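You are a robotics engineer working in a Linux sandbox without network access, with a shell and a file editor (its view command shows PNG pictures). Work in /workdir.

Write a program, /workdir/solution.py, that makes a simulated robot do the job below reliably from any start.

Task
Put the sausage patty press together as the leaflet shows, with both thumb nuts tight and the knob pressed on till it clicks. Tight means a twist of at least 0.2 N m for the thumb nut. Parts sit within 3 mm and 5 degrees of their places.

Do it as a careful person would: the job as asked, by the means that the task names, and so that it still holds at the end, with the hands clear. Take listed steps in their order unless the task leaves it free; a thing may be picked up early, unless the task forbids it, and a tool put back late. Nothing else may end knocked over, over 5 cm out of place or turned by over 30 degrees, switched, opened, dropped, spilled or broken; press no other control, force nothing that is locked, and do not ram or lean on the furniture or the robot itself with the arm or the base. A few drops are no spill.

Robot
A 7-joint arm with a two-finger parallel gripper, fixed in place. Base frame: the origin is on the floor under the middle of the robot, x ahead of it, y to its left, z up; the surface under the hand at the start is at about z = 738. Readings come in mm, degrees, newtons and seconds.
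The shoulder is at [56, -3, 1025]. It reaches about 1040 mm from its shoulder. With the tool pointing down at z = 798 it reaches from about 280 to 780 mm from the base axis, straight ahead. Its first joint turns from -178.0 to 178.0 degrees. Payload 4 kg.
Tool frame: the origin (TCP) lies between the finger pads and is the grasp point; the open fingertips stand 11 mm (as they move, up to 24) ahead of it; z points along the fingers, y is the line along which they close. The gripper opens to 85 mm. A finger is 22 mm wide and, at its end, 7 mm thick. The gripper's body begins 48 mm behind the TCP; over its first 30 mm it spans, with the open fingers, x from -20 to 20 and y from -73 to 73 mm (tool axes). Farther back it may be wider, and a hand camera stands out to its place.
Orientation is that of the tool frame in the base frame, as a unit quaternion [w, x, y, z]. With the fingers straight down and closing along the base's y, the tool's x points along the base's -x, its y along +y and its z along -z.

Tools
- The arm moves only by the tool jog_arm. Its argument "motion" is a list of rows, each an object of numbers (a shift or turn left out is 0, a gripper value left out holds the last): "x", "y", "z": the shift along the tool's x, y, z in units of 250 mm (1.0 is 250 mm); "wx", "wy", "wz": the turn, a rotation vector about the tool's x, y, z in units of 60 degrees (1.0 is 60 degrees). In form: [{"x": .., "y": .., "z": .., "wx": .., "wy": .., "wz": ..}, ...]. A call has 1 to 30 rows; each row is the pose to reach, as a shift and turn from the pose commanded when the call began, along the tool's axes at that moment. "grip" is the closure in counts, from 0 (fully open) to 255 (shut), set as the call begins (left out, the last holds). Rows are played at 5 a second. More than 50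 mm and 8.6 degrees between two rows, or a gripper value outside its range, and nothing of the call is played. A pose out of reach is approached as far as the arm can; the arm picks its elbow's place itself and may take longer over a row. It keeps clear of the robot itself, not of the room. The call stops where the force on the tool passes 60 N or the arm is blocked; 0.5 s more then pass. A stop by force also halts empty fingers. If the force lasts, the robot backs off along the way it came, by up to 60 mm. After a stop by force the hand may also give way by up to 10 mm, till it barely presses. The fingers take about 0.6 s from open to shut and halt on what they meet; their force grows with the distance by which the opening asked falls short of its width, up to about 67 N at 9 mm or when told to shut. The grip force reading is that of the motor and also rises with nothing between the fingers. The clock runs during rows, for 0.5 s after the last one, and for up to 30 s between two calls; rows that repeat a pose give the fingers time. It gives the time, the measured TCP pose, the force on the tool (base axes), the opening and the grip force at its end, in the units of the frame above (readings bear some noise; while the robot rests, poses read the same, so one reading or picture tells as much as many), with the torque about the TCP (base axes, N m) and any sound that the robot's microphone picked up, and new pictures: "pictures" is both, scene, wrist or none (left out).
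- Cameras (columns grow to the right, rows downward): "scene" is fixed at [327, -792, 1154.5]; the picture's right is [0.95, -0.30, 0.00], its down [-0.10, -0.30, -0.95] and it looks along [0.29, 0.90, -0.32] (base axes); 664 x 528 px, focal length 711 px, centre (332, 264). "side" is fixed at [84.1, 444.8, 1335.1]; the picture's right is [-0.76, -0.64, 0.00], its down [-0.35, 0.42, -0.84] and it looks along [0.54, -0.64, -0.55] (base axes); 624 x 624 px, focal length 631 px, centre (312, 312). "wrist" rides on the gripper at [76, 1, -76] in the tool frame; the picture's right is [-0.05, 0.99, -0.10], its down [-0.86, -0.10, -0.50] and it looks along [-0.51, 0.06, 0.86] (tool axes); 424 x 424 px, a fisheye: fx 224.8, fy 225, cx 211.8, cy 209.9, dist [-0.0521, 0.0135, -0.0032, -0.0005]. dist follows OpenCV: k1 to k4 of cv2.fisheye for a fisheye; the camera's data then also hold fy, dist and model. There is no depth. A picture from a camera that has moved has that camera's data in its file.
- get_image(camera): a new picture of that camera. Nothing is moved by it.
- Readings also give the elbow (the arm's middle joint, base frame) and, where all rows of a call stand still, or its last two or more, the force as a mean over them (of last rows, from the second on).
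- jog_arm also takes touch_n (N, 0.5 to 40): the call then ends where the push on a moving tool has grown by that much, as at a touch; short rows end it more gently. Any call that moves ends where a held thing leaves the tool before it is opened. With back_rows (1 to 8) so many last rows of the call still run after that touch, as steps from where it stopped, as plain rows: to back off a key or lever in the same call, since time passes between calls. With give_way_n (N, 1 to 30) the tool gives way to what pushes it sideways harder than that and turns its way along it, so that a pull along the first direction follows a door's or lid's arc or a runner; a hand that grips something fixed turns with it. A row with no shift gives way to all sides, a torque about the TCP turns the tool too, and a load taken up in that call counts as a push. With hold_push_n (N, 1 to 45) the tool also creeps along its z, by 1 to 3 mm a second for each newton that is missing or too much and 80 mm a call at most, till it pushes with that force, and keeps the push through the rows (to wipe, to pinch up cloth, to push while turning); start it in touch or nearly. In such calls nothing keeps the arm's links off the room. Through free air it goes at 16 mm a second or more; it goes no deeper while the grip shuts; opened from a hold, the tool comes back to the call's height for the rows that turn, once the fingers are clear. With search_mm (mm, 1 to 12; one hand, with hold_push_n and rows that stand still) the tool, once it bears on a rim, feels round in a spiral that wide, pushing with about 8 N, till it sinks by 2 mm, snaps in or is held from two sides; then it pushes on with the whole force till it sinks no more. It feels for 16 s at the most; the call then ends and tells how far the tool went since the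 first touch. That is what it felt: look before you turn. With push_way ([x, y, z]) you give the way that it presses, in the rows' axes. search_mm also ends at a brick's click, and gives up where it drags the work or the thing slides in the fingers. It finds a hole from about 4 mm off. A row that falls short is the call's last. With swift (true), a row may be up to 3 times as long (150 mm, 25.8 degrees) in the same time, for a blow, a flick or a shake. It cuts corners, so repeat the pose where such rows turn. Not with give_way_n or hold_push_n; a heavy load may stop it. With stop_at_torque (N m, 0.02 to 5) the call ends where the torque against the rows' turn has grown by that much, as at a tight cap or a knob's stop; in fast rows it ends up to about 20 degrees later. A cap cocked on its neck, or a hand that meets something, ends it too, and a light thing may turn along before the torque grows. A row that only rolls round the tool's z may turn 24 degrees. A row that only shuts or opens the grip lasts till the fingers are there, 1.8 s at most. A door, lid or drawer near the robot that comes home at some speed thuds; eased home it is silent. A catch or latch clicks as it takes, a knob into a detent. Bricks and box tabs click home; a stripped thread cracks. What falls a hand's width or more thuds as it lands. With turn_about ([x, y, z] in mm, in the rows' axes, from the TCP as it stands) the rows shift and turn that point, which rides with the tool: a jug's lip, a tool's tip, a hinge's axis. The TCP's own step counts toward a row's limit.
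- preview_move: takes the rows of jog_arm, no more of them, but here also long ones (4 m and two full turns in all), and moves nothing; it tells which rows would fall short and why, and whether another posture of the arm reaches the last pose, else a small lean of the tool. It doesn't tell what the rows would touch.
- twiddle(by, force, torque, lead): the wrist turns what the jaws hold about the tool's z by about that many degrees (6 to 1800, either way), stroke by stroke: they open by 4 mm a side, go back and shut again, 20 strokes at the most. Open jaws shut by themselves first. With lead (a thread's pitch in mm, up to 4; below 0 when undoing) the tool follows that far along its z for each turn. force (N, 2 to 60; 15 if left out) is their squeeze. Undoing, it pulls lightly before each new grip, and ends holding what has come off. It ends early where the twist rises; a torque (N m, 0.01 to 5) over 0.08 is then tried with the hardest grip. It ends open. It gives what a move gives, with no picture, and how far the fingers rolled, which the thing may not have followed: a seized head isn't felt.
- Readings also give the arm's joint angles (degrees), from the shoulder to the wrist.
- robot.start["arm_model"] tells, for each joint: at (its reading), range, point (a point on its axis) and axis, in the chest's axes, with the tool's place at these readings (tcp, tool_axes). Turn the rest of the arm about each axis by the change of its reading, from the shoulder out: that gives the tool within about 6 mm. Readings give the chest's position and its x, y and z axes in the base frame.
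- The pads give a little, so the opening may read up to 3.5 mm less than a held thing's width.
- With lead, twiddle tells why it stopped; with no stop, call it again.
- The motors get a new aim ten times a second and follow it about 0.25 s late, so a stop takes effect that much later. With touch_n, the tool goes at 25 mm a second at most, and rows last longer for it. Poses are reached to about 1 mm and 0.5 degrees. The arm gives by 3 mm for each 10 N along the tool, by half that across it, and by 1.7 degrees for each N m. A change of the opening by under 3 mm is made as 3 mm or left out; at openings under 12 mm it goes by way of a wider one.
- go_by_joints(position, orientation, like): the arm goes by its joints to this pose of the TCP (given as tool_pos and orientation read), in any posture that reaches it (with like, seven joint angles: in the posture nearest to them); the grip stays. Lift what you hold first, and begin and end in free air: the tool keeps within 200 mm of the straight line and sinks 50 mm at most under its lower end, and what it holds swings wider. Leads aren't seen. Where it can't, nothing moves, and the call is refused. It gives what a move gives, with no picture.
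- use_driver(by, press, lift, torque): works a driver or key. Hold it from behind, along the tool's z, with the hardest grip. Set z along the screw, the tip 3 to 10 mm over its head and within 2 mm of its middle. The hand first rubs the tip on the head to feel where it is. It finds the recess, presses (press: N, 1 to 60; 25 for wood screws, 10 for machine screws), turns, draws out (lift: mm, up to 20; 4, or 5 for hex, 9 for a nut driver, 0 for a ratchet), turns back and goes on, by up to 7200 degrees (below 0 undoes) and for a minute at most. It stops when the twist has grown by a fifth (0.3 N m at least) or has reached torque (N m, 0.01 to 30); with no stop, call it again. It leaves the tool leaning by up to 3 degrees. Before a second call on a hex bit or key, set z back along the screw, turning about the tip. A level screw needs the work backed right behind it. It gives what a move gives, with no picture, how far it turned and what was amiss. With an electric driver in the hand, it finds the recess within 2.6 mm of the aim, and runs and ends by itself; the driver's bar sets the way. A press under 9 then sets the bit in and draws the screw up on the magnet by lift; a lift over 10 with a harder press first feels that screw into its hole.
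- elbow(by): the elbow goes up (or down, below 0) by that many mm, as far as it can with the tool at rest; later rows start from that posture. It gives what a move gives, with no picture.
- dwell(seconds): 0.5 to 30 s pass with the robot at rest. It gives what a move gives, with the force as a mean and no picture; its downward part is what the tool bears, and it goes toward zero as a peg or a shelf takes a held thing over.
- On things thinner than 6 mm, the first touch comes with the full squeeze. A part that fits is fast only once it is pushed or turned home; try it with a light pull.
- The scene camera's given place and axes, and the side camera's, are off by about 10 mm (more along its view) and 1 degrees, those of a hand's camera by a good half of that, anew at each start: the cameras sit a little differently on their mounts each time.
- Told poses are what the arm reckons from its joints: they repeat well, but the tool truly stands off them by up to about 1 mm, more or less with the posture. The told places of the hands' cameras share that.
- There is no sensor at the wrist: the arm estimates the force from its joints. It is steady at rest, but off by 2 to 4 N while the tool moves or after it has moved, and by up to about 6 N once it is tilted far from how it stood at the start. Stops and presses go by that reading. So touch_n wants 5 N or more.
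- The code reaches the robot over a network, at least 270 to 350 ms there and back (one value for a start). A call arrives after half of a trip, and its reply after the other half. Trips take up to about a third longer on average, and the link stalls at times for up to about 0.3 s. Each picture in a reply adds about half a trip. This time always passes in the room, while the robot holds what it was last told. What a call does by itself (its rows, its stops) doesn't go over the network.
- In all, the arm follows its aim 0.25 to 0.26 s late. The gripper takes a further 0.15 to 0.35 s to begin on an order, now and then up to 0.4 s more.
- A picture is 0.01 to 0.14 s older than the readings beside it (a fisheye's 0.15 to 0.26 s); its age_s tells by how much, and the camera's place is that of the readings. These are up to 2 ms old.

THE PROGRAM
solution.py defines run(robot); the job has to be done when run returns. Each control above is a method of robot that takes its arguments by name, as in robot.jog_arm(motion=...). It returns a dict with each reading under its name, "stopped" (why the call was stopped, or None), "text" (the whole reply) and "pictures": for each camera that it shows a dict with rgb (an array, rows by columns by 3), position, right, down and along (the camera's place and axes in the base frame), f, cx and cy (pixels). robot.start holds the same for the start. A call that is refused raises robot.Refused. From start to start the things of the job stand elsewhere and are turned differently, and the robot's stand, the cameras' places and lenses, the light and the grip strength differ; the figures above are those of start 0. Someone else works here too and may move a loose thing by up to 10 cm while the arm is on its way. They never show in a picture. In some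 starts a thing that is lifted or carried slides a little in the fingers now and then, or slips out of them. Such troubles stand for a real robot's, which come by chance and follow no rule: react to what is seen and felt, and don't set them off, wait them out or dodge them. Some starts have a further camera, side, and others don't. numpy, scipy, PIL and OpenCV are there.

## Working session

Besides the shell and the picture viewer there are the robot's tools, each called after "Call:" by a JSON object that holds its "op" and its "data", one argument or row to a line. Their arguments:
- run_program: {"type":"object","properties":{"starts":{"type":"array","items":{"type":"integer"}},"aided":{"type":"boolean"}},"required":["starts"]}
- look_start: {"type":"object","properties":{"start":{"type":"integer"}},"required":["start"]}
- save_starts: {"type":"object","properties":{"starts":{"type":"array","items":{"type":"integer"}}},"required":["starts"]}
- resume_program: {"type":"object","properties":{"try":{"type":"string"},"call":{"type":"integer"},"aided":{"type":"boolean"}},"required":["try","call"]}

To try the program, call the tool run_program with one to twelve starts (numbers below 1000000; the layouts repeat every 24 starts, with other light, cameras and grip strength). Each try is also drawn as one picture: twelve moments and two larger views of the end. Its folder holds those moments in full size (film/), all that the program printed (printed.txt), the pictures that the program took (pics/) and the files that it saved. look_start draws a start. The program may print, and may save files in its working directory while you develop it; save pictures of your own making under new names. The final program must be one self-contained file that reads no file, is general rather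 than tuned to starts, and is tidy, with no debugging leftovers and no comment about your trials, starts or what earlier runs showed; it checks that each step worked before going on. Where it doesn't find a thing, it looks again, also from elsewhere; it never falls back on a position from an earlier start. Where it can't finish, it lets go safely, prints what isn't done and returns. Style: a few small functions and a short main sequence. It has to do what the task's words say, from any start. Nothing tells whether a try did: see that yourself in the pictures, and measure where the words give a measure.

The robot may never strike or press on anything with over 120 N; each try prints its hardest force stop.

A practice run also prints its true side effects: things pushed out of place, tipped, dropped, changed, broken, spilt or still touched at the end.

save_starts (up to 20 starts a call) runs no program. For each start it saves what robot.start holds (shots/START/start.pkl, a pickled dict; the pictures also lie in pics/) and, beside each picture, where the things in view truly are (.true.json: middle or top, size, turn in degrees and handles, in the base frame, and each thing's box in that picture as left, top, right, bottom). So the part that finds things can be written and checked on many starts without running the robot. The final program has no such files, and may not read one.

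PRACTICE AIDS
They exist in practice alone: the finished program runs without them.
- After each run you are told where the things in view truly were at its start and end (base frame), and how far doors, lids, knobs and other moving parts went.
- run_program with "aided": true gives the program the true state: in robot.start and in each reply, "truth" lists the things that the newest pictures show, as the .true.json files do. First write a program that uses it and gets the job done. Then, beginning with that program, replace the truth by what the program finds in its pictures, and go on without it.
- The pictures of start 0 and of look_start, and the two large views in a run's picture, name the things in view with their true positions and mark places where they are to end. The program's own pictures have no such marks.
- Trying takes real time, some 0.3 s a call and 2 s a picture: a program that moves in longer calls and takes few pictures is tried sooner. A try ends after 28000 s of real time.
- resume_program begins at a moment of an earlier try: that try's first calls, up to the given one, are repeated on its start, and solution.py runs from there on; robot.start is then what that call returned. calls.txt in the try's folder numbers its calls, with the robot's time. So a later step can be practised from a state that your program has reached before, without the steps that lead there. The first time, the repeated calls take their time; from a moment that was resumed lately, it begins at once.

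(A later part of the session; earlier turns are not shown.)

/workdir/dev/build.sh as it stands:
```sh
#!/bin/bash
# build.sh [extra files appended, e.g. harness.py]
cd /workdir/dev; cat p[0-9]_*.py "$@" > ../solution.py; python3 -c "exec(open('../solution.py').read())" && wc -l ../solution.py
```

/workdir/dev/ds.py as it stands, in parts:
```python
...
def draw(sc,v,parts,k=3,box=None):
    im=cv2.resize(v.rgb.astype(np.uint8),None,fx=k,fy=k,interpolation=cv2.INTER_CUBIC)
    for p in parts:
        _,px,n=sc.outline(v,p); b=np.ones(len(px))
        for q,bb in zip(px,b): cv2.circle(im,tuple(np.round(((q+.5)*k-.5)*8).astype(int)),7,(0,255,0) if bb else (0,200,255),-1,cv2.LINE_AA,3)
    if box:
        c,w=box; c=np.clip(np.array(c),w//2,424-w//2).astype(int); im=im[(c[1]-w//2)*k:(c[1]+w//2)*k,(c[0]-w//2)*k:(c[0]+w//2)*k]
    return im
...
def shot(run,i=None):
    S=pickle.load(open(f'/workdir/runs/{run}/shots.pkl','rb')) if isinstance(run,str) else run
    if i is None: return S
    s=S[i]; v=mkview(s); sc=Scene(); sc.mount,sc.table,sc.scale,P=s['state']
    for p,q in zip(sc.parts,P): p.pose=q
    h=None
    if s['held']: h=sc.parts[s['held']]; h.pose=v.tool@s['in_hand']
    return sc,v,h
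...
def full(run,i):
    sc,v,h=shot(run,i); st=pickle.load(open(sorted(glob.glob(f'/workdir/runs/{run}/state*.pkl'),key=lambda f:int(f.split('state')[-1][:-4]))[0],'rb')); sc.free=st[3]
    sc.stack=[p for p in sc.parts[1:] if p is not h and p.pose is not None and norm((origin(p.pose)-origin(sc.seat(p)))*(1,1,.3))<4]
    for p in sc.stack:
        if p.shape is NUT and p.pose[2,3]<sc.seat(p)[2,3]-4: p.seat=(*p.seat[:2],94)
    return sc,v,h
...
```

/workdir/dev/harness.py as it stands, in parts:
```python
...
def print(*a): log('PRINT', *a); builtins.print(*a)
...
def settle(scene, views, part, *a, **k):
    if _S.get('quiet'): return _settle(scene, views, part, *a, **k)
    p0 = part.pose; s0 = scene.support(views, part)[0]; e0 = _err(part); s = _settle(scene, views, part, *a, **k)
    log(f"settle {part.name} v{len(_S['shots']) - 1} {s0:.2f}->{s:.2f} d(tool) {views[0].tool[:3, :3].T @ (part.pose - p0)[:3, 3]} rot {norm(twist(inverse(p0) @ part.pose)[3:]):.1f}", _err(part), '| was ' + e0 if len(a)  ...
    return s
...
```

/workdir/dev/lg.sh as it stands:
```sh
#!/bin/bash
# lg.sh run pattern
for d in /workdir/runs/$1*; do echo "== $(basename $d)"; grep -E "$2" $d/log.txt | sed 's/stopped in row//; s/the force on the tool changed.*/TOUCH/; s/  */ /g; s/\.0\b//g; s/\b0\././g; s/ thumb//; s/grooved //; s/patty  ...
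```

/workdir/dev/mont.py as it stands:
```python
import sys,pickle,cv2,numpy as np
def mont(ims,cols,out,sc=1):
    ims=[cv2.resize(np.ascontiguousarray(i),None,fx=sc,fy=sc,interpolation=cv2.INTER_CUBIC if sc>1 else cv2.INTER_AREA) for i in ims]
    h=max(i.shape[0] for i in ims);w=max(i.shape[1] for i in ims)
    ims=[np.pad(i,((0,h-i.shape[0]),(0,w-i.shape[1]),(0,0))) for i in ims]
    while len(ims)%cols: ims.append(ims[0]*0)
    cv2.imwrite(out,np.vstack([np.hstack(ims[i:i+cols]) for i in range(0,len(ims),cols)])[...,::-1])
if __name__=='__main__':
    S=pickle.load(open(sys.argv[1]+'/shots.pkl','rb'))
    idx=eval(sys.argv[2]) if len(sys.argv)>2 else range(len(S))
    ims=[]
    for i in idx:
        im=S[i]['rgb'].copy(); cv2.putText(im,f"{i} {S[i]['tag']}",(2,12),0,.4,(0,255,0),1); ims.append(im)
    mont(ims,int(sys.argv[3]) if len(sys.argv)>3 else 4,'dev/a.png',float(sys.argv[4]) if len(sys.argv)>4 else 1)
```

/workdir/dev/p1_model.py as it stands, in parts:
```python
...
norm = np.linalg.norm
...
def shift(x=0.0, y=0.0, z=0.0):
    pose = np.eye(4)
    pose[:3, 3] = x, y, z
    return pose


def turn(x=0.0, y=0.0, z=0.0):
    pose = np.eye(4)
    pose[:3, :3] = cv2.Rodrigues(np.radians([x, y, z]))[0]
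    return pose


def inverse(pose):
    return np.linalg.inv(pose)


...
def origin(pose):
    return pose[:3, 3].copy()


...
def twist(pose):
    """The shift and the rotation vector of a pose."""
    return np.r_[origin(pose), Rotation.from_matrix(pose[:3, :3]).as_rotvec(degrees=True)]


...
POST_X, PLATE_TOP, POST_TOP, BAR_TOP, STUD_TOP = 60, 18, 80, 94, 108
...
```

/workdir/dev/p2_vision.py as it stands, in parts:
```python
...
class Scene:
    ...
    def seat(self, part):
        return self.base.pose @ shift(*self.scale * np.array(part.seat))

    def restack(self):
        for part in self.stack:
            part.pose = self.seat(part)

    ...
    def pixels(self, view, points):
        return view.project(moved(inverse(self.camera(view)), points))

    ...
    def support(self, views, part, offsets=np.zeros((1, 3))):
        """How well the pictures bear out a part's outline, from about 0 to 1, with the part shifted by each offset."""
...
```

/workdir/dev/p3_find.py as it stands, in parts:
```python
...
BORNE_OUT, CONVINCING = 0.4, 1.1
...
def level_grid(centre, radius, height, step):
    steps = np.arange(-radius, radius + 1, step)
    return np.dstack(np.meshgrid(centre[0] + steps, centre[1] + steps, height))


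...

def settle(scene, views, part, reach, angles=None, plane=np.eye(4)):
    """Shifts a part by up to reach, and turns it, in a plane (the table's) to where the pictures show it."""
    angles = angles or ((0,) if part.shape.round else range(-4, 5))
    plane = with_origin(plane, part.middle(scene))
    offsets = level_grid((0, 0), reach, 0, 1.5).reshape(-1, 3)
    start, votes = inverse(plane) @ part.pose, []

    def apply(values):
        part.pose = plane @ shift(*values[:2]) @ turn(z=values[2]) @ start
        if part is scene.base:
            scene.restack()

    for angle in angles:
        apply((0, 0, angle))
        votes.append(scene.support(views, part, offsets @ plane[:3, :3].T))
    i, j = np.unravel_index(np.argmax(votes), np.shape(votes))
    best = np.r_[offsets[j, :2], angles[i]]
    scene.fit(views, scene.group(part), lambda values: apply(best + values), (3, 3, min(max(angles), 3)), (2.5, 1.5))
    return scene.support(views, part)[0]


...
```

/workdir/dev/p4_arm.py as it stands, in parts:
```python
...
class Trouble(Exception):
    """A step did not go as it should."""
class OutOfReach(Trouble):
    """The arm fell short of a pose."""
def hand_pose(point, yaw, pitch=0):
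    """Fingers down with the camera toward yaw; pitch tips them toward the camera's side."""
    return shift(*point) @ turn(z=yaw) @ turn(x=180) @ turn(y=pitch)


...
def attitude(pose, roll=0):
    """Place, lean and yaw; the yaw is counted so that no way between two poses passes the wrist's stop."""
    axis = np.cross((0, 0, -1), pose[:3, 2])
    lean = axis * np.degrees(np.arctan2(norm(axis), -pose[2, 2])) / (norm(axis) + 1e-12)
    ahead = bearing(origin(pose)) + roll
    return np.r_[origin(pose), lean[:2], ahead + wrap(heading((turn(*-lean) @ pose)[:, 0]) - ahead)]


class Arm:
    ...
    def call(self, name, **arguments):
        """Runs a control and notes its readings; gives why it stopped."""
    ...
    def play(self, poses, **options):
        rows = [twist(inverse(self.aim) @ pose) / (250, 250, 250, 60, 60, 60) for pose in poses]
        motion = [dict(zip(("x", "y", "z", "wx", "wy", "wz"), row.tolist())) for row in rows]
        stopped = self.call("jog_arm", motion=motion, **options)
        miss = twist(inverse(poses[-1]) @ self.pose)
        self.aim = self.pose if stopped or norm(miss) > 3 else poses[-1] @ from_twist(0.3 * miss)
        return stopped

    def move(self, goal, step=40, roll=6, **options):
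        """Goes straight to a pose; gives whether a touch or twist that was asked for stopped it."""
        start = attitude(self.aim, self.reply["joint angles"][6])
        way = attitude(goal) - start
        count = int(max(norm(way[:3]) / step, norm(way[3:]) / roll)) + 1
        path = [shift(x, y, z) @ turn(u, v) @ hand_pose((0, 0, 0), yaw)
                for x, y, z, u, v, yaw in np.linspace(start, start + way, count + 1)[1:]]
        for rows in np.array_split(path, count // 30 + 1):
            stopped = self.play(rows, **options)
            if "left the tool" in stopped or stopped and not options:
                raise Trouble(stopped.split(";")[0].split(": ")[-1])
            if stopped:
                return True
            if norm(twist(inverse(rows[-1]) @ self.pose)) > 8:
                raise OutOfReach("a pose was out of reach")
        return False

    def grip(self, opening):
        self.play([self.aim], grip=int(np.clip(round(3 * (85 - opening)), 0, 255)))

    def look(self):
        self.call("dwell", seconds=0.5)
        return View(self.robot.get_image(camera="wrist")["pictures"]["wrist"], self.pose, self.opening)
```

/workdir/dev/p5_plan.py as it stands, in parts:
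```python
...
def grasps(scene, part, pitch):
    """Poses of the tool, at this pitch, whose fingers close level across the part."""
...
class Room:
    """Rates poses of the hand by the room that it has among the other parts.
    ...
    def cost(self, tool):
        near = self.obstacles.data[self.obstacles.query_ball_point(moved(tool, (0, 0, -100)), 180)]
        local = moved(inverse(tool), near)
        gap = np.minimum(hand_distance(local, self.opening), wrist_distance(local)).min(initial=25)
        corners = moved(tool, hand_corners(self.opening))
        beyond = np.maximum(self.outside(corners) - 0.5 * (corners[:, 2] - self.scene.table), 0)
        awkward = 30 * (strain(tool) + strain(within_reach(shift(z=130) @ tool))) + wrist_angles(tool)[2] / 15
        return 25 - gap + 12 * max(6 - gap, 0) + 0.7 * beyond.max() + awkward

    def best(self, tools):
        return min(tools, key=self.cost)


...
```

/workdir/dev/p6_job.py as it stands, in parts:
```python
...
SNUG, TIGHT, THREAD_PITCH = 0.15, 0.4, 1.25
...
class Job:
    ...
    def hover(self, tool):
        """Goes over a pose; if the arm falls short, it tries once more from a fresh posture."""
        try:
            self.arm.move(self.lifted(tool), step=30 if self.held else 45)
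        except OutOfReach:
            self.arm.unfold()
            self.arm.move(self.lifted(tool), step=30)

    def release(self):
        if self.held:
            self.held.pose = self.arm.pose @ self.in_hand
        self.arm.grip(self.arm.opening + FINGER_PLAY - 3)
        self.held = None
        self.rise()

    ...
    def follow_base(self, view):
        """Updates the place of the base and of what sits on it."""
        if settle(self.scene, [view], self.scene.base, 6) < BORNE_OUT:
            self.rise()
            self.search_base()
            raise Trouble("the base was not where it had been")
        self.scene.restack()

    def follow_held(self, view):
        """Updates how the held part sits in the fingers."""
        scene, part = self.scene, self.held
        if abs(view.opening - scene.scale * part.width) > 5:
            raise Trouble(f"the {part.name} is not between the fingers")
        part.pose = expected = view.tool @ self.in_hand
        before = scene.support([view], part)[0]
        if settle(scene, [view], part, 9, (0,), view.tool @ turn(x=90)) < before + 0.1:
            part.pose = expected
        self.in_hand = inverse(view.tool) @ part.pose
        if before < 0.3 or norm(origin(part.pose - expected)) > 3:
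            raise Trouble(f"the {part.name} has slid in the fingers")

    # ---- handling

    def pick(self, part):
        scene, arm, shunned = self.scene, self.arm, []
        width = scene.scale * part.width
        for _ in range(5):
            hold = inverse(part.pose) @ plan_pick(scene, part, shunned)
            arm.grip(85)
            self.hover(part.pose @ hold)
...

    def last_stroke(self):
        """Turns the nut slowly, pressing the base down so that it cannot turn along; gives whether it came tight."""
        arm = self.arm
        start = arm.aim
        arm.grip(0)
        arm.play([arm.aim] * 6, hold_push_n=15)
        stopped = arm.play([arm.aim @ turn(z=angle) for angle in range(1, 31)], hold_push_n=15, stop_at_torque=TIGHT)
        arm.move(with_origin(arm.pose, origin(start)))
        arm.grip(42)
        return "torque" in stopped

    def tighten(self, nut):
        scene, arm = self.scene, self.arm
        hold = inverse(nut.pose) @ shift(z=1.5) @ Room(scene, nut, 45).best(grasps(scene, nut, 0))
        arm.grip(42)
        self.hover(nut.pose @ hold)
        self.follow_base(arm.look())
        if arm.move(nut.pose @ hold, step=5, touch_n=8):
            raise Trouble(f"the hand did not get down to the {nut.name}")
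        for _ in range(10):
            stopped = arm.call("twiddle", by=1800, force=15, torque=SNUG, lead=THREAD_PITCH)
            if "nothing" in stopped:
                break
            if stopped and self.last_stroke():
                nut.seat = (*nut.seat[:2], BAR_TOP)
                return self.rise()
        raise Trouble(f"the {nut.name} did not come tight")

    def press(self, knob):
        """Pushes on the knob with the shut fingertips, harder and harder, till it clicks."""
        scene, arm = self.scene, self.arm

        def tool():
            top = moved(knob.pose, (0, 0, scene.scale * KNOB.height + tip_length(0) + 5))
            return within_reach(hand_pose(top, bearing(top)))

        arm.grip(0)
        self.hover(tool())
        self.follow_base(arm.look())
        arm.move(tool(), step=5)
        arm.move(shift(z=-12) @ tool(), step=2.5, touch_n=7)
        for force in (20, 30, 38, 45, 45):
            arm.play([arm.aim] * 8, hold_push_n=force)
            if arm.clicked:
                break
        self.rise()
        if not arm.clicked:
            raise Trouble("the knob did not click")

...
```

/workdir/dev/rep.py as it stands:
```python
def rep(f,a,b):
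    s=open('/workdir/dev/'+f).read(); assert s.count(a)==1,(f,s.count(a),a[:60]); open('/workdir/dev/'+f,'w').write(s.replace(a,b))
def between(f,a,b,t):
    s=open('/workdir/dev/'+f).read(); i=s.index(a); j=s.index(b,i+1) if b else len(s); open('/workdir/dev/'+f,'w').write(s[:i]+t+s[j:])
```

View /workdir/dev/a.png

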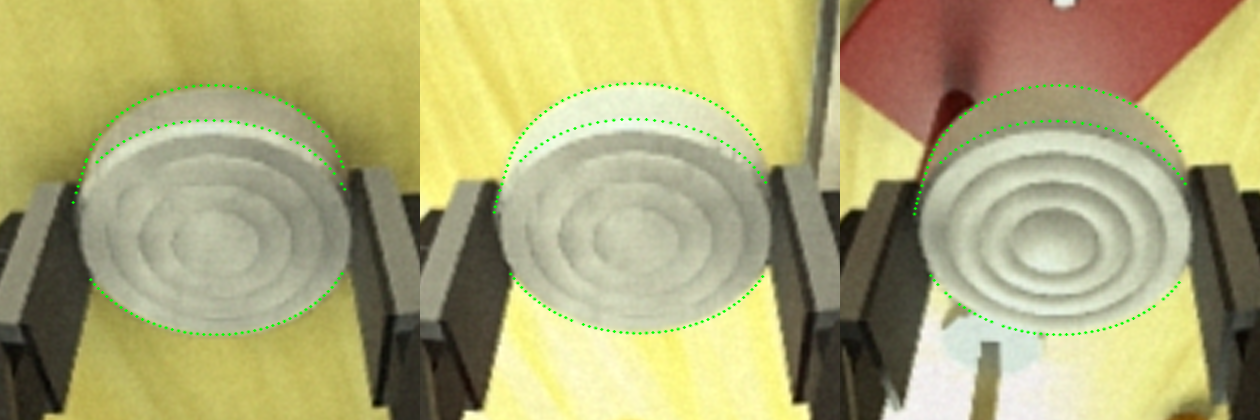

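```bash
cd /workdir/dev
cat > e1.py <<'E'
from rep import *
between('p6_job.py','        before = scene.support([view], part)[0]\n','    # ---- handling','''        drops = np.outer(np.arange(0, 12, 0.5), (0, 0, -1))
        votes = scene.support([view], part, drops) + 0.1 * (drops[:, 2] == 0)
        if settle(scene, [view], part, 6, (0,)) < votes.max() + 0.03:
            part.pose = shift(*drops[votes.argmax()]) @ expected
        self.in_hand = inverse(view.tool) @ part.pose
        if votes[0] < BORNE_OUT or norm(origin(part.pose - expected)) > 2.7:
            raise Trouble(f"the {part.name} has slid in the fingers")

''')
between('p3_find.py','def settle','    def apply','''def settle(scene, views, part, reach, angles=None):
    """Shifts a part level by up to reach, and turns it, to where the pictures show it; gives its support."""
    angles = angles or ((0,) if part.shape.round else range(-4, 5))
    middle, start, votes = part.middle(scene), part.pose, []
    offsets = level_grid((0, 0), reach, 0, 1.5).reshape(-1, 3)

''')
rep('p3_find.py','plane @ shift(*values[:2]) @ turn(z=values[2]) @ start','shift(*middle + (*values[:2], 0)) @ turn(z=values[2]) @ shift(*-middle) @ start')
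rep('p3_find.py','offsets @ plane[:3, :3].T','offsets')
between('p4_arm.py','    def move','    def grip','''    def path(self, goal, step):
        start = attitude(self.aim, self.reply["joint angles"][6])
        way = attitude(goal) - start
        count = int(max(norm(way[:3]) / step, norm(way[3:]) / 7)) + 1
        return [shift(x, y, z) @ turn(u, v) @ hand_pose((0, 0, 0), yaw)
                for x, y, z, u, v, yaw in np.linspace(start, start + way, count + 1)[1:]]

    def move(self, goal, step=40, **options):
        """Goes straight to a pose; gives whether a touch that was asked for stopped it."""
        for _ in range(4):
            stopped = self.play(self.path(goal, step)[:30], **options)
            if "left the tool" in stopped or stopped and not options:
                raise Trouble(stopped.split(";")[0].split(": ")[-1])
            if stopped or norm(twist(inverse(goal) @ self.pose)) < 4:
                return bool(stopped)
        raise OutOfReach("a pose was out of reach")

''')
rep('p5_plan.py','shift(z=130)','shift(z=170)')
between('p6_job.py','    def last_stroke','    def press','''    def last_stroke(self):
        """Turns the nut slowly, pressing the base down so that it cannot turn along; gives whether it came tight."""
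        arm = self.arm
        arm.grip(0)
        arm.play([arm.aim] * 6, hold_push_n=15)
        stopped = arm.play([arm.aim @ turn(z=angle) for angle in range(1, 31)], hold_push_n=15, stop_at_torque=TIGHT)
        return "torque" in stopped

    def tighten(self, nut):
        """Runs a nut down till it is snug, then turns it tight."""
        scene, arm, snug = self.scene, self.arm, False
        hold = inverse(nut.pose) @ shift(z=-4.5) @ Room(scene, nut, 45).best(grasps(scene, nut, 0))
        self.hover(nut.pose @ hold)
        self.follow_base(arm.look())
        for _ in range(12):
            arm.grip(42)
            if arm.move(shift(z=-2 * snug) @ nut.pose @ hold, step=5, touch_n=8):
                raise Trouble(f"the hand did not get down to the {nut.name}")
            if not snug:
                snug = bool(arm.call("twiddle", by=720, force=15, torque=SNUG, lead=THREAD_PITCH))
            elif snug := self.last_stroke():
                nut.seat = (*nut.seat[:2], BAR_TOP)
                scene.restack()
                return self.release()
            if arm.opening < scene.scale * nut.width - 4:
                raise Trouble(f"the {nut.name} is not between the fingers")
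        raise Trouble(f"the {nut.name} did not come tight")

''')
rep('harness.py',"if len(a) > 2 else '')","if len(a) > 1 else '')")
E
python3 e1.py; ./build.sh harness.py; cat > t17.py <<'E'
from ds import *
import os
for run in sorted(os.listdir('../runs')):
    if run[:3] not in sys.argv[1:]: continue
    S=shot(run); o2=[]; lo=9
    for i,s in enumerate(S):
        if s['held'] and s['gap']>5:
            sc,v,h=full(run,i); j=Job(None); j.scene=sc; j.held=h; j.in_hand=s['in_hand']; P=h.pose; b=sc.support([v],h)[0]; lo=min(lo,b)
            try: j.follow_held(v); t=''
            except Trouble: t='TROUBLE'
            d=origin(h.pose-P)
            if t or norm(d)>0: o2.append(f"v{i} p{s['held']} {b:.2f}>{sc.support([v],h)[0]:.2f} {d.round(1)} {t};")
    print(run,'%.2f'%lo,*o2[:4])
E
python3 t17.py 013 017 018
```

```text
1144 ../solution.py
013_start0 0.38
013_start1 0.49 v44 p6 0.58>0.81 [-1.2 -0.1  0. ] ;
013_start2 0.58 v11 p1 0.63>0.75 [ 0.  0. -3.] TROUBLE;
013_start4 0.03 v72 p7 0.03>0.03 [0. 0. 0.] TROUBLE;
017_start0 0.64
017_start10 9.00
017_start14 9.00
017_start4 0.65
017_start5 0.65
017_start6 0.44 v11 p1 0.44>0.75 [ 0.   0.  -4.5] TROUBLE;
018_start0 0.55
018_start10 0.05 v33 p3 0.55>0.71 [1.7 1.3 0. ] ; v58 p6 0.05>0.70 [ 0.  0. -5.] TROUBLE;
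018_start14 0.65
018_start3 0.47 v55 p5 0.55>0.69 [-0.8 -0.5  0. ] ; v71 p7 0.64>0.76 [ 0.  0. -1.] ;
018_start4 0.63
018_start6 0.61 v75 p7 0.64>0.78 [ 0.  0. -2.] ;
```

Call:
{"op": "run_program", "data": {
  "starts": [1,7,8,9,11,12,13,15,16,17,18,19],
  "aided": true
}}

```text
start 1: the program ran to its end; ended at 1321 s after 530 calls; force stops 0; side effects: none; picture: runs/019_start1/film.png
truly, at the start (base frame, mm): press base middle [626.0, 115.0, 785.0], turned -117.0 degrees; grooved disc middle [494.0, 22.0, 741.0], turned 36.0 degrees; patty ring middle [763.0, 60.0, 752.0], turned 3.0 degrees; plunger middle [480.0, 179.0, 785.0], turned -21.0 degrees; cross bar middle [739.0, -70.0, 742.0], turned 34.0 degrees; thumb nut middle [424.0, -22.0, 743.0], turned -177.0 degrees; thumb nut middle [539.0, 291.0, 743.0], turned -86.0 degrees; press knob middle [570.0, -49.0, 751.0], turned 103.0 degrees
truly, at the end (base frame, mm): press base middle [626.0, 116.0, 785.0], turned -118.0 degrees; grooved disc middle [627.0, 116.0, 758.0], turned 2.0 degrees; patty ring middle [627.0, 116.0, 768.0], turned 21.0 degrees; plunger middle [627.0, 116.0, 814.0], turned -18.0 degrees; cross bar middle [627.0, 116.0, 816.0], turned 63.0 degrees; thumb nut middle [601.0, 66.0, 829.0], turned -69.0 degrees; thumb nut middle [652.0, 165.0, 829.0], turned 112.0 degrees; press knob middle [627.0, 116.0, 869.0], turned 136.0 degrees; sausage patty middle [586.0, -189.0, 745.0], turned -154.0 degrees; sausage patty middle [666.0, -187.0, 745.0], turned -84.0 degrees; leaflet middle [925.0, 212.0, 862.0], turned -92.0 degrees; sausage patty middle [747.0, -186.0, 745.0], turned -14.0 degrees; small sheet pan middle [667.0, -225.0, 739.0], turned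 -89.0 degrees
Trying again: the grooved disc is nowhere to be seen.
Trying again: the grooved disc is nowhere to be seen.
Trying again: the grooved disc has slid in the fingers.
Trying again: the grooved disc has slid in the fingers.
The press is put together: both nuts are tight and the knob has clicked.

start 7: the program ran to its end; ended at 871 s after 293 calls; force stops 0; side effects: none; picture: runs/019_start7/film.png
truly, at the start (base frame, mm): press base middle [552.0, 323.0, 797.0], turned 45.0 degrees; grooved disc middle [670.0, 60.0, 751.0], turned -112.0 degrees; patty ring middle [735.0, 101.0, 762.0], turned -119.0 degrees; plunger middle [729.0, 404.0, 797.0], turned -163.0 degrees; cross bar middle [472.0, 148.0, 752.0], turned -105.0 degrees; thumb nut middle [783.0, 248.0, 753.0], turned -105.0 degrees; thumb nut middle [690.0, 170.0, 753.0], turned 148.0 degrees; press knob middle [506.0, 518.0, 762.0], turned 85.0 degrees
truly, at the end (base frame, mm): press base middle [552.0, 324.0, 797.0], turned 44.0 degrees; grooved disc middle [552.0, 324.0, 768.0], turned -38.0 degrees; patty ring middle [553.0, 324.0, 779.0], turned -119.0 degrees; plunger middle [553.0, 324.0, 827.0], turned -164.0 degrees; cross bar middle [552.0, 324.0, 828.0], turned -136.0 degrees; thumb nut middle [593.0, 364.0, 843.0], turned -75.0 degrees; thumb nut middle [510.0, 283.0, 843.0], turned 163.0 degrees; press knob middle [553.0, 324.0, 884.0], turned -173.0 degrees; sausage patty middle [575.0, -42.0, 755.0], turned -162.0 degrees
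Trying again: the plunger is not seen at its place.
Trying again: the plunger is not seen at its place.
Not done: the plunger is not seen at its place. Parts not on the press: none.

start 8: the program ran to its end; ended at 941 s after 316 calls; force stops 0; side effects: none; picture: runs/019_start8/film.png
truly, at the start (base frame, mm): press base middle [623.0, 203.0, 798.0], turned -89.0 degrees; grooved disc middle [748.0, 144.0, 754.0], turned -155.0 degrees; patty ring middle [486.0, 330.0, 764.0], turned -125.0 degrees; plunger middle [490.0, 537.0, 798.0], turned -11.0 degrees; cross bar middle [679.0, 380.0, 754.0], turned -100.0 degrees; thumb nut middle [497.0, 190.0, 755.0], turned 7.0 degrees; thumb nut middle [568.0, 457.0, 755.0], turned -169.0 degrees; press knob middle [595.0, 545.0, 764.0], turned 90.0 degrees; sausage patty middle [568.0, -13.0, 757.0], turned -165.0 degrees; sausage patty middle [647.0, -27.0, 757.0], turned -95.0 degrees
truly, at the end (base frame, mm): press base middle [623.0, 203.0, 798.0], turned -90.0 degrees; grooved disc middle [623.0, 204.0, 770.0], turned 145.0 degrees; patty ring middle [623.0, 204.0, 781.0], turned -126.0 degrees; plunger middle [624.0, 204.0, 826.0], turned -41.0 degrees; cross bar middle [623.0, 203.0, 828.0], turned -90.0 degrees; thumb nut middle [624.0, 148.0, 842.0], turned 26.0 degrees; thumb nut middle [623.0, 259.0, 842.0], turned -148.0 degrees; press knob middle [624.0, 204.0, 882.0], turned 45.0 degrees; sausage patty middle [568.0, -13.0, 757.0], turned -165.0 degrees; sausage patty middle [647.0, -27.0, 757.0], turned -95.0 degrees; biscuit bottom middle [554.0, -89.0, 759.0], turned 170.0 degrees; small sheet pan middle [640.0, -65.0, 751.0], turned -100.0 degrees; sausage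 patty middle [726.0, -41.0, 757.0], turned -25.0 degrees; biscuit bottom middle [633.0, -103.0, 759.0], turned -120.0 degrees; leaflet middle [891.0, 304.0, 871.0], turned -86.0 degrees; biscuit bottom middle [713.0, -117.0, 759.0], turned -50.0 degrees
The press is put together: both nuts are tight and the knob has clicked.

start 9: the program ran to its end; ended at 862 s after 266 calls; force stops 0; side effects: none; picture: runs/019_start9/film.png
truly, at the start (base frame, mm): press base middle [623.0, 188.0, 794.0], turned 152.0 degrees; grooved disc middle [528.0, 385.0, 750.0], turned 121.0 degrees; patty ring middle [616.0, 81.0, 761.0], turned 87.0 degrees; plunger middle [636.0, 388.0, 794.0], turned -134.0 degrees; cross bar middle [782.0, 60.0, 750.0], turned 123.0 degrees; thumb nut middle [695.0, 40.0, 751.0], turned -135.0 degrees; thumb nut middle [748.0, 3.0, 751.0], turned -43.0 degrees; press knob middle [776.0, 251.0, 760.0], turned -53.0 degrees
truly, at the end (base frame, mm): press base middle [623.0, 188.0, 794.0], turned 152.0 degrees; grooved disc middle [624.0, 188.0, 767.0], turned -164.0 degrees; patty ring middle [623.0, 188.0, 777.0], turned -152.0 degrees; plunger middle [623.0, 188.0, 822.0], turned -162.0 degrees; cross bar middle [623.0, 188.0, 824.0], turned 152.0 degrees; thumb nut middle [672.0, 162.0, 838.0], turned 6.0 degrees; thumb nut middle [574.0, 214.0, 838.0], turned -3.0 degrees; press knob middle [623.0, 188.0, 877.0], turned -51.0 degrees; sausage patty middle [740.0, -124.0, 755.0], turned 17.0 degrees; sausage patty middle [671.0, -168.0, 755.0], turned -53.0 degrees
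The press is put together: both nuts are tight and the knob has clicked.

start 11: the program ran to its end; ended at 905 s after 322 calls; force stops 0; side effects: none; picture: runs/019_start11/film.png
truly, at the start (base frame, mm): press base middle [452.0, 352.0, 794.0], turned -22.0 degrees; grooved disc middle [624.0, 333.0, 750.0], turned 13.0 degrees; patty ring middle [712.0, 209.0, 760.0], turned 155.0 degrees; plunger middle [733.0, 481.0, 794.0], turned 120.0 degrees; cross bar middle [717.0, 45.0, 750.0], turned 128.0 degrees; thumb nut middle [635.0, 461.0, 751.0], turned -115.0 degrees; thumb nut middle [496.0, -32.0, 751.0], turned -71.0 degrees; press knob middle [564.0, 236.0, 760.0], turned -19.0 degrees; sausage patty middle [589.0, -96.0, 754.0], turned -152.0 degrees; biscuit bottom middle [593.0, -175.0, 755.0], turned -177.0 degrees; sausage patty middle [669.0, -92.0, 754.0], turned -82.0 degrees; small sheet pan middle [671.0, -131.0, 748.0], turned -87.0 degrees; biscuit bottom middle [673.0, -170.0, 755.0], turned -107.0 degrees; sausage patty middle [749.0, -87.0, 754.0], turned -12.0 degrees; biscuit bottom middle [753.0, -166.0, 755.0], turned -37.0 degrees; freezer tray middle [565.0, -403.0, 751.0], turned -93.0 degrees
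truly, at the end (base frame, mm): press base middle [453.0, 353.0, 794.0], turned -22.0 degrees; grooved disc middle [454.0, 353.0, 766.0], turned 7.0 degrees; patty ring middle [454.0, 353.0, 777.0], turned -167.0 degrees; plunger middle [455.0, 353.0, 822.0], turned 143.0 degrees; cross bar middle [454.0, 353.0, 824.0], turned 158.0 degrees; thumb nut middle [402.0, 374.0, 838.0], turned -153.0 degrees; thumb nut middle [504.0, 331.0, 838.0], turned -155.0 degrees; press knob middle [455.0, 353.0, 877.0], turned 34.0 degrees
Trying again: the plunger is not seen at its place.
Trying again: the plunger is not seen at its place.
Not done: the plunger is not seen at its place. Parts not on the press: none.

start 12: the program ran to its end; ended at 871 s after 322 calls; force stops 0; side effects: none; picture: runs/019_start12/film.png
truly, at the start (base frame, mm): press base middle [560.0, -13.0, 791.0], turned -172.0 degrees; grooved disc middle [640.0, 110.0, 745.0], turned -113.0 degrees; patty ring middle [712.0, 162.0, 756.0], turned 79.0 degrees; plunger middle [501.0, 132.0, 791.0], turned 2.0 degrees; cross bar middle [712.0, -23.0, 745.0], turned -72.0 degrees; thumb nut middle [626.0, 375.0, 746.0], turned 155.0 degrees; thumb nut middle [564.0, 224.0, 746.0], turned 148.0 degrees; press knob middle [691.0, 240.0, 756.0], turned -48.0 degrees
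truly, at the end (base frame, mm): press base middle [560.0, -13.0, 791.0], turned -172.0 degrees; grooved disc middle [561.0, -13.0, 762.0], turned -180.0 degrees; patty ring middle [561.0, -12.0, 774.0], turned 117.0 degrees; plunger middle [561.0, -12.0, 821.0], turned -19.0 degrees; cross bar middle [561.0, -13.0, 823.0], turned 9.0 degrees; thumb nut middle [502.0, -21.0, 838.0], turned 99.0 degrees; thumb nut middle [618.0, -4.0, 838.0], turned 73.0 degrees; press knob middle [561.0, -12.0, 879.0], turned -70.0 degrees; sausage patty middle [588.0, -198.0, 748.0], turned -156.0 degrees; sausage patty middle [665.0, -200.0, 748.0], turned -86.0 degrees; biscuit bottom middle [586.0, -272.0, 750.0], turned 179.0 degrees; small sheet pan middle [664.0, -236.0, 742.0], turned -91.0 degrees; biscuit bottom middle [663.0, -273.0, 750.0], turned -111.0 degrees; sausage patty middle [742.0, -201.0, 748.0], turned -16.0 degrees
Trying again: the plunger is not seen at its place.
Trying again: the plunger is not seen at its place.
Not done: the plunger is not seen at its place. Parts not on the press: none.

start 13: the program ran to its end; ended at 1560 s after 615 calls; force stops 0; side effects: none; picture: runs/019_start13/film.png
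truly, at the start (base frame, mm): press base middle [490.0, -12.0, 784.0], turned -53.0 degrees; grooved disc middle [552.0, 193.0, 738.0], turned -45.0 degrees; patty ring middle [752.0, -15.0, 749.0], turned -87.0 degrees; plunger middle [583.0, 331.0, 784.0], turned -142.0 degrees; cross bar middle [674.0, 94.0, 739.0], turned -168.0 degrees; thumb nut middle [696.0, 308.0, 740.0], turned -61.0 degrees; thumb nut middle [635.0, 225.0, 740.0], turned 62.0 degrees; press knob middle [749.0, 248.0, 749.0], turned -7.0 degrees; biscuit bottom middle [569.0, -271.0, 743.0], turned -160.0 degrees; sausage patty middle [543.0, -200.0, 743.0], turned -135.0 degrees; freezer tray middle [565.0, -466.0, 739.0], turned -43.0 degrees; biscuit bottom middle [645.0, -244.0, 743.0], turned -90.0 degrees; small sheet pan middle [633.0, -208.0, 736.0], turned -70.0 degrees; sausage patty middle [620.0, -173.0, 743.0], turned -65.0 degrees; tray cover middle [756.0, -422.0, 777.0], turned -80.0 degrees; biscuit bottom middle [722.0, -216.0, 743.0], turned -20.0 degrees
truly, at the end (base frame, mm): press base middle [489.0, -12.0, 784.0], turned -53.0 degrees; grooved disc middle [490.0, -12.0, 756.0], turned 163.0 degrees; patty ring middle [491.0, -12.0, 767.0], turned -139.0 degrees; plunger middle [491.0, -12.0, 815.0], turned -174.0 degrees; cross bar middle [491.0, -12.0, 816.0], turned 127.0 degrees; thumb nut middle [524.0, -59.0, 831.0], turned -163.0 degrees; thumb nut middle [455.0, 35.0, 831.0], turned -31.0 degrees; press knob middle [491.0, -12.0, 872.0], turned -31.0 degrees; sausage patty middle [543.0, -200.0, 743.0], turned -135.0 degrees; sausage patty middle [620.0, -173.0, 743.0], turned -65.0 degrees; small sheet pan middle [633.0, -208.0, 736.0], turned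 -70.0 degrees; biscuit bottom middle [569.0, -271.0, 743.0], turned -160.0 degrees; sausage patty middle [696.0, -145.0, 743.0], turned 5.0 degrees; biscuit bottom middle [645.0, -244.0, 743.0], turned -90.0 degrees
Trying again: the held thing left the tool.
Trying again: the held thing left the tool.
Trying again: the held thing left the tool.
Trying again: the held thing left the tool.
Trying again: the plunger is not seen at its place.
The press is put together: both nuts are tight and the knob has clicked.

start 15: the program ran to its end; ended at 973 s after 339 calls; force stops 0; side effects: none; picture: runs/019_start15/film.png
truly, at the start (base frame, mm): press base middle [546.0, 141.0, 792.0], turned 159.0 degrees; grooved disc middle [455.0, 350.0, 748.0], turned 89.0 degrees; patty ring middle [604.0, 366.0, 758.0], turned -83.0 degrees; plunger middle [465.0, 492.0, 792.0], turned -109.0 degrees; cross bar middle [712.0, 309.0, 748.0], turned -91.0 degrees; thumb nut middle [630.0, 458.0, 749.0], turned 79.0 degrees; thumb nut middle [380.0, 30.0, 749.0], turned -54.0 degrees; press knob middle [711.0, 116.0, 758.0], turned 11.0 degrees
truly, at the end (base frame, mm): press base middle [546.0, 142.0, 792.0], turned 159.0 degrees; grooved disc middle [546.0, 142.0, 765.0], turned 69.0 degrees; patty ring middle [547.0, 142.0, 775.0], turned -111.0 degrees; plunger middle [547.0, 142.0, 822.0], turned -140.0 degrees; cross bar middle [547.0, 141.0, 824.0], turned 159.0 degrees; thumb nut middle [493.0, 162.0, 838.0], turned -75.0 degrees; thumb nut middle [599.0, 122.0, 838.0], turned 108.0 degrees; press knob middle [547.0, 142.0, 878.0], turned 51.0 degrees; sausage patty middle [571.0, -50.0, 752.0], turned -147.0 degrees; sausage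 patty middle [650.0, -39.0, 752.0], turned -77.0 degrees; biscuit bottom middle [582.0, -129.0, 753.0], turned -172.0 degrees; small sheet pan middle [655.0, -78.0, 745.0], turned -82.0 degrees; sausage patty middle [729.0, -28.0, 752.0], turned -7.0 degrees; biscuit bottom middle [661.0, -118.0, 753.0], turned -102.0 degrees; biscuit bottom middle [740.0, -107.0, 753.0], turned -32.0 degrees
Trying again: the held thing left the tool.
Trying again: the plunger is not seen at its place.
Trying again: the plunger is not seen at its place.
Not done: the plunger is not seen at its place. Parts not on the press: none.

start 16: the program ran to its end; ended at 950 s after 359 calls; force stops 0; side effects: none; picture: runs/019_start16/film.png
truly, at the start (base frame, mm): press base middle [638.0, -178.0, 795.0], turned -86.0 degrees; grooved disc middle [592.0, -409.0, 751.0], turned -76.0 degrees; patty ring middle [738.0, -2.0, 762.0], turned 138.0 degrees; plunger middle [735.0, -153.0, 795.0], turned -70.0 degrees; cross bar middle [759.0, -300.0, 751.0], turned 119.0 degrees; thumb nut middle [530.0, -110.0, 752.0], turned 72.0 degrees; thumb nut middle [480.0, -431.0, 752.0], turned -25.0 degrees; press knob middle [576.0, -327.0, 761.0], turned -161.0 degrees
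truly, at the end (base frame, mm): press base middle [638.0, -178.0, 795.0], turned -86.0 degrees; grooved disc middle [638.0, -179.0, 768.0], turned 148.0 degrees; patty ring middle [638.0, -179.0, 779.0], turned 128.0 degrees; plunger middle [638.0, -179.0, 825.0], turned -61.0 degrees; cross bar middle [638.0, -178.0, 827.0], turned 94.0 degrees; thumb nut middle [642.0, -235.0, 841.0], turned 25.0 degrees; thumb nut middle [634.0, -122.0, 841.0], turned -162.0 degrees; press knob middle [638.0, -179.0, 881.0], turned -172.0 degrees; leaflet middle [944.0, -187.0, 876.0], turned -87.0 degrees; sausage patty middle [612.0, -503.0, 755.0], turned -153.0 degrees
Trying again: the held thing left the tool.
Trying again: the plunger has slid in the fingers.
Trying again: the held thing left the tool.
The press is put together: both nuts are tight and the knob has clicked.

start 17: the program ran to its end; ended at 852 s after 266 calls; force stops 0; side effects: none; picture: runs/019_start17/film.png
truly, at the start (base frame, mm): press base middle [636.0, 249.0, 783.0], turned -99.0 degrees; grooved disc middle [819.0, 85.0, 739.0], turned 72.0 degrees; patty ring middle [472.0, 79.0, 750.0], turned 99.0 degrees; plunger middle [768.0, 282.0, 783.0], turned 13.0 degrees; cross bar middle [639.0, 84.0, 740.0], turned 0.0 degrees; thumb nut middle [738.0, 201.0, 741.0], turned 94.0 degrees; thumb nut middle [544.0, 266.0, 741.0], turned -90.0 degrees; press knob middle [450.0, 298.0, 750.0], turned -62.0 degrees; biscuit bottom middle [595.0, -133.0, 744.0], turned 171.0 degrees; biscuit bottom middle [673.0, -145.0, 744.0], turned -119.0 degrees; freezer tray middle [600.0, -400.0, 741.0], turned -85.0 degrees; sausage patty middle [607.0, -60.0, 744.0],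 turned -164.0 degrees; small sheet pan middle [679.0, -109.0, 737.0], turned -99.0 degrees; sausage patty middle [685.0, -72.0, 744.0], turned -94.0 degrees; biscuit bottom middle [750.0, -158.0, 744.0], turned -49.0 degrees; tray cover middle [775.0, -365.0, 781.0], turned -95.0 degrees
truly, at the end (base frame, mm): press base middle [637.0, 250.0, 783.0], turned -100.0 degrees; grooved disc middle [637.0, 250.0, 756.0], turned 105.0 degrees; patty ring middle [637.0, 250.0, 767.0], turned 118.0 degrees; plunger middle [637.0, 250.0, 812.0], turned 3.0 degrees; cross bar middle [636.0, 249.0, 814.0], turned 80.0 degrees; thumb nut middle [647.0, 304.0, 828.0], turned 25.0 degrees; thumb nut middle [627.0, 195.0, 828.0], turned 32.0 degrees; press knob middle [637.0, 250.0, 867.0], turned 17.0 degrees; sausage patty middle [607.0, -60.0, 744.0], turned -164.0 degrees; sausage patty middle [685.0, -72.0, 744.0], turned -94.0 degrees; leaflet middle [966.0, 218.0, 857.0], turned -90.0 degrees; biscuit bottom middle [595.0, -133.0, 744.0], turned 171.0 degrees; small sheet pan middle [679.0, -109.0, 737.0], turned -99.0 degrees
The press is put together: both nuts are tight and the knob has clicked.

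start 18: the program ran to its end; ended at 905 s after 327 calls; force stops 0; side effects: none; picture: runs/019_start18/film.png
truly, at the start (base frame, mm): press base middle [603.0, 271.0, 800.0], turned -104.0 degrees; grooved disc middle [659.0, 400.0, 754.0], turned 120.0 degrees; patty ring middle [490.0, 365.0, 765.0], turned 179.0 degrees; plunger middle [723.0, 541.0, 800.0], turned -4.0 degrees; cross bar middle [715.0, 191.0, 755.0], turned -77.0 degrees; thumb nut middle [591.0, 405.0, 756.0], turned -5.0 degrees; thumb nut middle [504.0, 90.0, 756.0], turned -171.0 degrees; press knob middle [470.0, 189.0, 765.0], turned 47.0 degrees; biscuit bottom middle [564.0, -61.0, 759.0], turned 163.0 degrees; biscuit bottom middle [638.0, -84.0, 759.0], turned -127.0 degrees; sausage patty middle [586.0, 10.0, 759.0], turned -172.0 degrees; small sheet pan middle [649.0, -48.0, 752.0], turned -107.0 degrees; sausage patty middle [660.0, -13.0, 759.0], turned -102.0 degrees; biscuit bottom middle [712.0, -106.0, 759.0], turned -57.0 degrees
truly, at the end (base frame, mm): press base middle [603.0, 272.0, 800.0], turned -104.0 degrees; grooved disc middle [602.0, 271.0, 772.0], turned 121.0 degrees; patty ring middle [603.0, 271.0, 783.0], turned -97.0 degrees; plunger middle [603.0, 271.0, 830.0], turned -3.0 degrees; cross bar middle [602.0, 271.0, 832.0], turned -103.0 degrees; thumb nut middle [616.0, 328.0, 847.0], turned 126.0 degrees; thumb nut middle [589.0, 215.0, 847.0], turned -69.0 degrees; press knob middle [603.0, 271.0, 888.0], turned 37.0 degrees; sausage patty middle [586.0, 10.0, 759.0], turned -172.0 degrees; sausage patty middle [660.0, -13.0, 759.0], turned -102.0 degrees; biscuit bottom middle [564.0, -61.0, 759.0], turned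 163.0 degrees; leaflet middle [895.0, 253.0, 873.0], turned -86.0 degrees; small sheet pan middle [649.0, -48.0, 752.0], turned -107.0 degrees; biscuit bottom middle [638.0, -84.0, 759.0], turned -127.0 degrees; sausage patty middle [734.0, -36.0, 759.0], turned -32.0 degrees
Trying again: the patty ring has slid in the fingers.
The press is put together: both nuts are tight and the knob has clicked.

start 19: the program ran to its end; ended at 943 s after 317 calls; force stops 0; side effects: none; picture: runs/019_start19/film.png
truly, at the start (base frame, mm): press base middle [561.0, 145.0, 802.0], turned 131.0 degrees; grooved disc middle [520.0, 276.0, 755.0], turned 24.0 degrees; patty ring middle [692.0, 156.0, 766.0], turned -173.0 degrees; plunger middle [628.0, 305.0, 802.0], turned -74.0 degrees; cross bar middle [759.0, 269.0, 755.0], turned 141.0 degrees; thumb nut middle [757.0, 48.0, 756.0], turned -96.0 degrees; thumb nut middle [739.0, 88.0, 756.0], turned -176.0 degrees; press knob middle [783.0, -27.0, 766.0], turned -49.0 degrees
truly, at the end (base frame, mm): press base middle [560.0, 145.0, 802.0], turned 131.0 degrees; grooved disc middle [561.0, 145.0, 773.0], turned 65.0 degrees; patty ring middle [561.0, 145.0, 784.0], turned 107.0 degrees; plunger middle [562.0, 144.0, 832.0], turned -78.0 degrees; cross bar middle [561.0, 145.0, 834.0], turned 131.0 degrees; thumb nut middle [599.0, 100.0, 849.0], turned -51.0 degrees; thumb nut middle [522.0, 190.0, 849.0], turned -139.0 degrees; press knob middle [562.0, 144.0, 891.0], turned 6.0 degrees
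The press is put together: both nuts are tight and the knob has clicked.
```

```bash
cd /workdir/dev
./lg.sh 019_start1/ '' 170 | awk '/put_on grooved|put_on disc/{f=1} f' | grep -E "settle disc|sight disc.*;|PRINT" | sed 's/TRUE.*//; s/rot .* err/err/; s/d(tool)//' | head -24; ./lg.sh 019_start13 'left the tool|> (search|set_down|put_on)|sight.*;' 400 | awk '/put_on/{f=1} f' | grep -v PRINT | sed 's/;.*TRUE/ TRUE/; s/F \[.*\]//' | head -50
```

```text
 > put_on disc call 26
 #39 jog_arm t 88 {} [503, 26.3, 883.3]  7: the held thing left the tool 
 > search disc call 41
 sight disc v12 2s 2.05(.88) [571 158 740] t180 TRUE [([570, 157, 738], 180)]
 sight disc v15 1s 2.12(.94) [570 157 740] t0 TRUE [([570, 157, 738], 180)]
 > set_down call 70
 > search disc call 75
 sight disc v20 2s 1.95(.85) [577 168 760] t90 TRUE [([577, 167, 758], 90)]
 sight disc v24 1s 2.01(.89) [577 168 760] t90 TRUE [([577, 167, 758], 90)]
 #104 jog_arm t 233 {} [572.6, 176.6, 880.1]  6: the held thing left the tool 
 > set_down call 105
 > search disc call 111
 sight disc v33 7s 2.05(.86) [565 216 740] t180 TRUE [([564, 215, 738], 180)]
 sight disc v37 1s 2.13(.95) [565 215 740] t0 TRUE [([564, 215, 738], 180)]
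 > set_down call 158
 #160 jog_arm t 362 {'touch_n': 8} [589.6, 150.7, 779.4]  20: the held thing left the tool 
 > set_down call 161
 > search disc call 166
 sight disc v42 3s 2.08(.93) [566 199 740] t180 TRUE []
 sight disc v46 1s 2.13(.95) [566 199 740] t0 TRUE []
 > set_down call 198
 > search disc call 203
 sight disc v51 2s 1.94(.86) [580 171 760] t90 TRUE [([580, 170, 757], 90)]
 sight disc v55 1s 2.03(.91) [580 171 760] t90 TRUE [([580, 170, 757], 90)]
 > set_down call 235
 > search disc call 241
 sight disc v60 2s 2.08(.91) [640 -13 740] t0 TRUE [([640, -14, 738], 0)]
 sight disc v64 1s 2.09(.92) [640 -13 740] t0 TRUE [([640, -14, 738], 0)]
 > put_on ring call 284
 > put_on plunger call 308
 #318 jog_arm t 694 {} [584.4, 330.5, 944]  6: the held thing left the tool 
 > search plunger call 320
 sight plunger v80 2s 1.25(.53) [549 412 751] t102 TRUE [([548, 411, 748], 102)]
 sight plunger v84 1s 1.48(.56) [548 412 751] t102 TRUE [([548, 411, 748], 102)]
 > set_down call 352
 > search plunger call 357
 sight plunger v89 2s 1.69(.70) [546 290 787] t0 TRUE [([546, 290, 784], 0)]
 sight plunger v93 1s 1.75(.74) [546 290 787] t0 TRUE [([546, 290, 784], 0)]
 > put_on bar call 400
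 > search bar call 404
 sight bar v102 1s 1.99(.89) [585 88 741] t0 TRUE [([584, 88, 739], 0)]
 sight bar v105 1s 2.02(.90) [584 89 741] t0 TRUE [([584, 88, 739], 0)]
 > put_on first nut call 450
 > put_on second nut call 499
 > put_on knob call 551grep: /workdir/runs/019_start1/calls.txt/log.txt: Not a directory
grep: /workdir/runs/019_start1/film/log.txt: No such file or directory
grep: /workdir/runs/019_start1/film.png/log.txt: Not a directory
grep: /workdir/runs/019_start1/log.txt/log.txt: Not a directory
grep: /workdir/runs/019_start1/pics/log.txt: No such file or directory
grep: /workdir/runs/019_start1/printed.txt/log.txt: Not a directory
grep: /workdir/runs/019_start1/shots.pkl/log.txt: Not a directory
grep: /workdir/runs/019_start1/solution.py/log.txt: Not a directory
grep: /workdir/runs/019_start1/state29.pkl/log.txt: Not a directory
grep: /workdir/runs/019_start1/state290.pkl/log.txt: Not a directory
grep: /workdir/runs/019_start1/state314.pkl/log.txt: Not a directory
grep: /workdir/runs/019_start1/state338.pkl/log.txt: Not a directory
grep: /workdir/runs/019_start1/state392.pkl/log.txt: Not a directory
grep: /workdir/runs/019_start1/state416.pkl/log.txt: Not a directory
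grep: /workdir/runs/019_start1/state435.pkl/log.txt: Not a directory
grep: /workdir/runs/019_start1/state459.pkl/log.txt: Not a directory
grep: /workdir/runs/019_start1/state478.pkl/log.txt: Not a directory
grep: /workdir/runs/019_start1/state502.pkl/log.txt: Not a directory
```

```bash
cd /workdir/dev; sed -i 's|for d in /workdir/runs/$1\*;|for d in $(ls -d /workdir/runs/$1 2>/dev/null \|\| ls -d /workdir/runs/$1*);|' lg.sh; ./lg.sh 019_start1 '' 170 | awk '/put_on grooved|put_on disc/{f=1} f' | grep -E "settle disc|sight disc|PRINT" | sed 's/TRUE.*//; s/rot .* err/err/; s/d(tool)//; s/tilt.*//' | grep -vE "s $" | head -32; python3 -c "
from ds import *
ims=[]
for i in (9,10,12,13,14,15):
    sc,v,h=full('019_start1',i); ims.append(draw(sc,v,[],3,(sc.pixels(v,np.array([494,22,741.])),70)))
mont(ims,6,'a.png')"
```

```text
 settle disc v9 .05->.16  [-5. -7.2 -2.1] err [380.7 97.8 .4] 
 sight disc v11 2s 1.21(.54) [862 112 760] t90; 1.19(.48) [843 149 760] t90; 1.09(.40) [841 87 760] t90; 
 sight disc v20 8s 1.19(.54) [494 21 741] t0; 1.15(.48) [862 112 760] t90; 1.10(.45) [494 21 741] t180; 
 sight disc v23 1s 1.55(.65) [493 21 741] t0; 1.44(.54) [493 21 741] t180; 
 settle disc v23 .65->.66  [-. . -.] err [-.7 -.6 .4] 
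 settle disc v23 .54->.54  [-. .1 -. ] err [-.7 -.6 .4] 
 settle disc v24 .29->.33  [-.9 .6 . ] err [-1.7 -1. .4] 
 sight disc v26 4s 1.02(.43) [570 44 760] t90; 
 sight disc v31 9s .97(.44) [494 21 741] t0; 
 PRINT Trying again: the disc is nowhere to be seen.
 sight disc v38 2s 1.07(.45) [599 31 760] t90; 
 sight disc v38 2s 1.08(.42) [569 118 776] t90; 
 sight disc v43 7s .93(.42) [494 21 741] t0; 
 PRINT Trying again: the disc is nowhere to be seen.
 sight disc v50 2s 1.18(.54) [589 42 748] t80; 1.12(.48) [494 21 741] t0; 1.03(.41) [561 100 760] t90; 1.03(.41) [566 109 760] t90; 
 sight disc v50 2s 1.09(.40) [569 117 776] t90; 1.08(.41) [561 102 776] t90; 
 sight disc v58 7s 1.11(.48) [494 21 741] t0; 
 sight disc v58 2s 1.08(.42) [570 118 776] t90; 
 sight disc v61 1s 1.15(.49) [493 21 741] t0; 1.06(.41) [493 21 741] t180; 
 settle disc v61 .49->.50  [-. .1 -. ] err [-.6 -.9 .4] 
 settle disc v62 .47->.51  [-.9 -.4 . ] err [-1.3 -.2 .4] 
 settle disc v63 .26->.52  [ 1.6 -.2 . ] err [ .3 -.4 .4] 
 settle disc v63 .23->.45  [ 1.6 -.2 . ] err [ .3 -.5 .4] 
 settle disc v64 .21->.23  [-6.2 2.1 -. ] err [-. -.4 .3] 
 PRINT Trying again: the disc has slid in the fingers.
 sight disc v66 3s 1.27(.55) [479 57 741] t0; 1.17(.45) [479 57 741] t180; 1.10(.44) [597 34 760] t90; 1.03(.41) [601 178 760] t90; 
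 sight disc v69 1s 1.49(.65) [478 58 741] t0; 1.38(.54) [478 58 741] t180; 
 settle disc v69 .65->.65  [. . .] err [-.5 .1 .4] 
 settle disc v69 .54->.53  [-. . -.] err [-.5 .1 .4] 
 settle disc v70 .53->.53  [ . .4 -. ] err [-.3 -.3 .4] 
 settle disc v71 .51->.64  [ 1. .5 -. ] err [ .9 -.3 .4] 
 settle disc v71 .44->.55  [ 1. .4 -. ] err [ .8 -.2 .4] 
```

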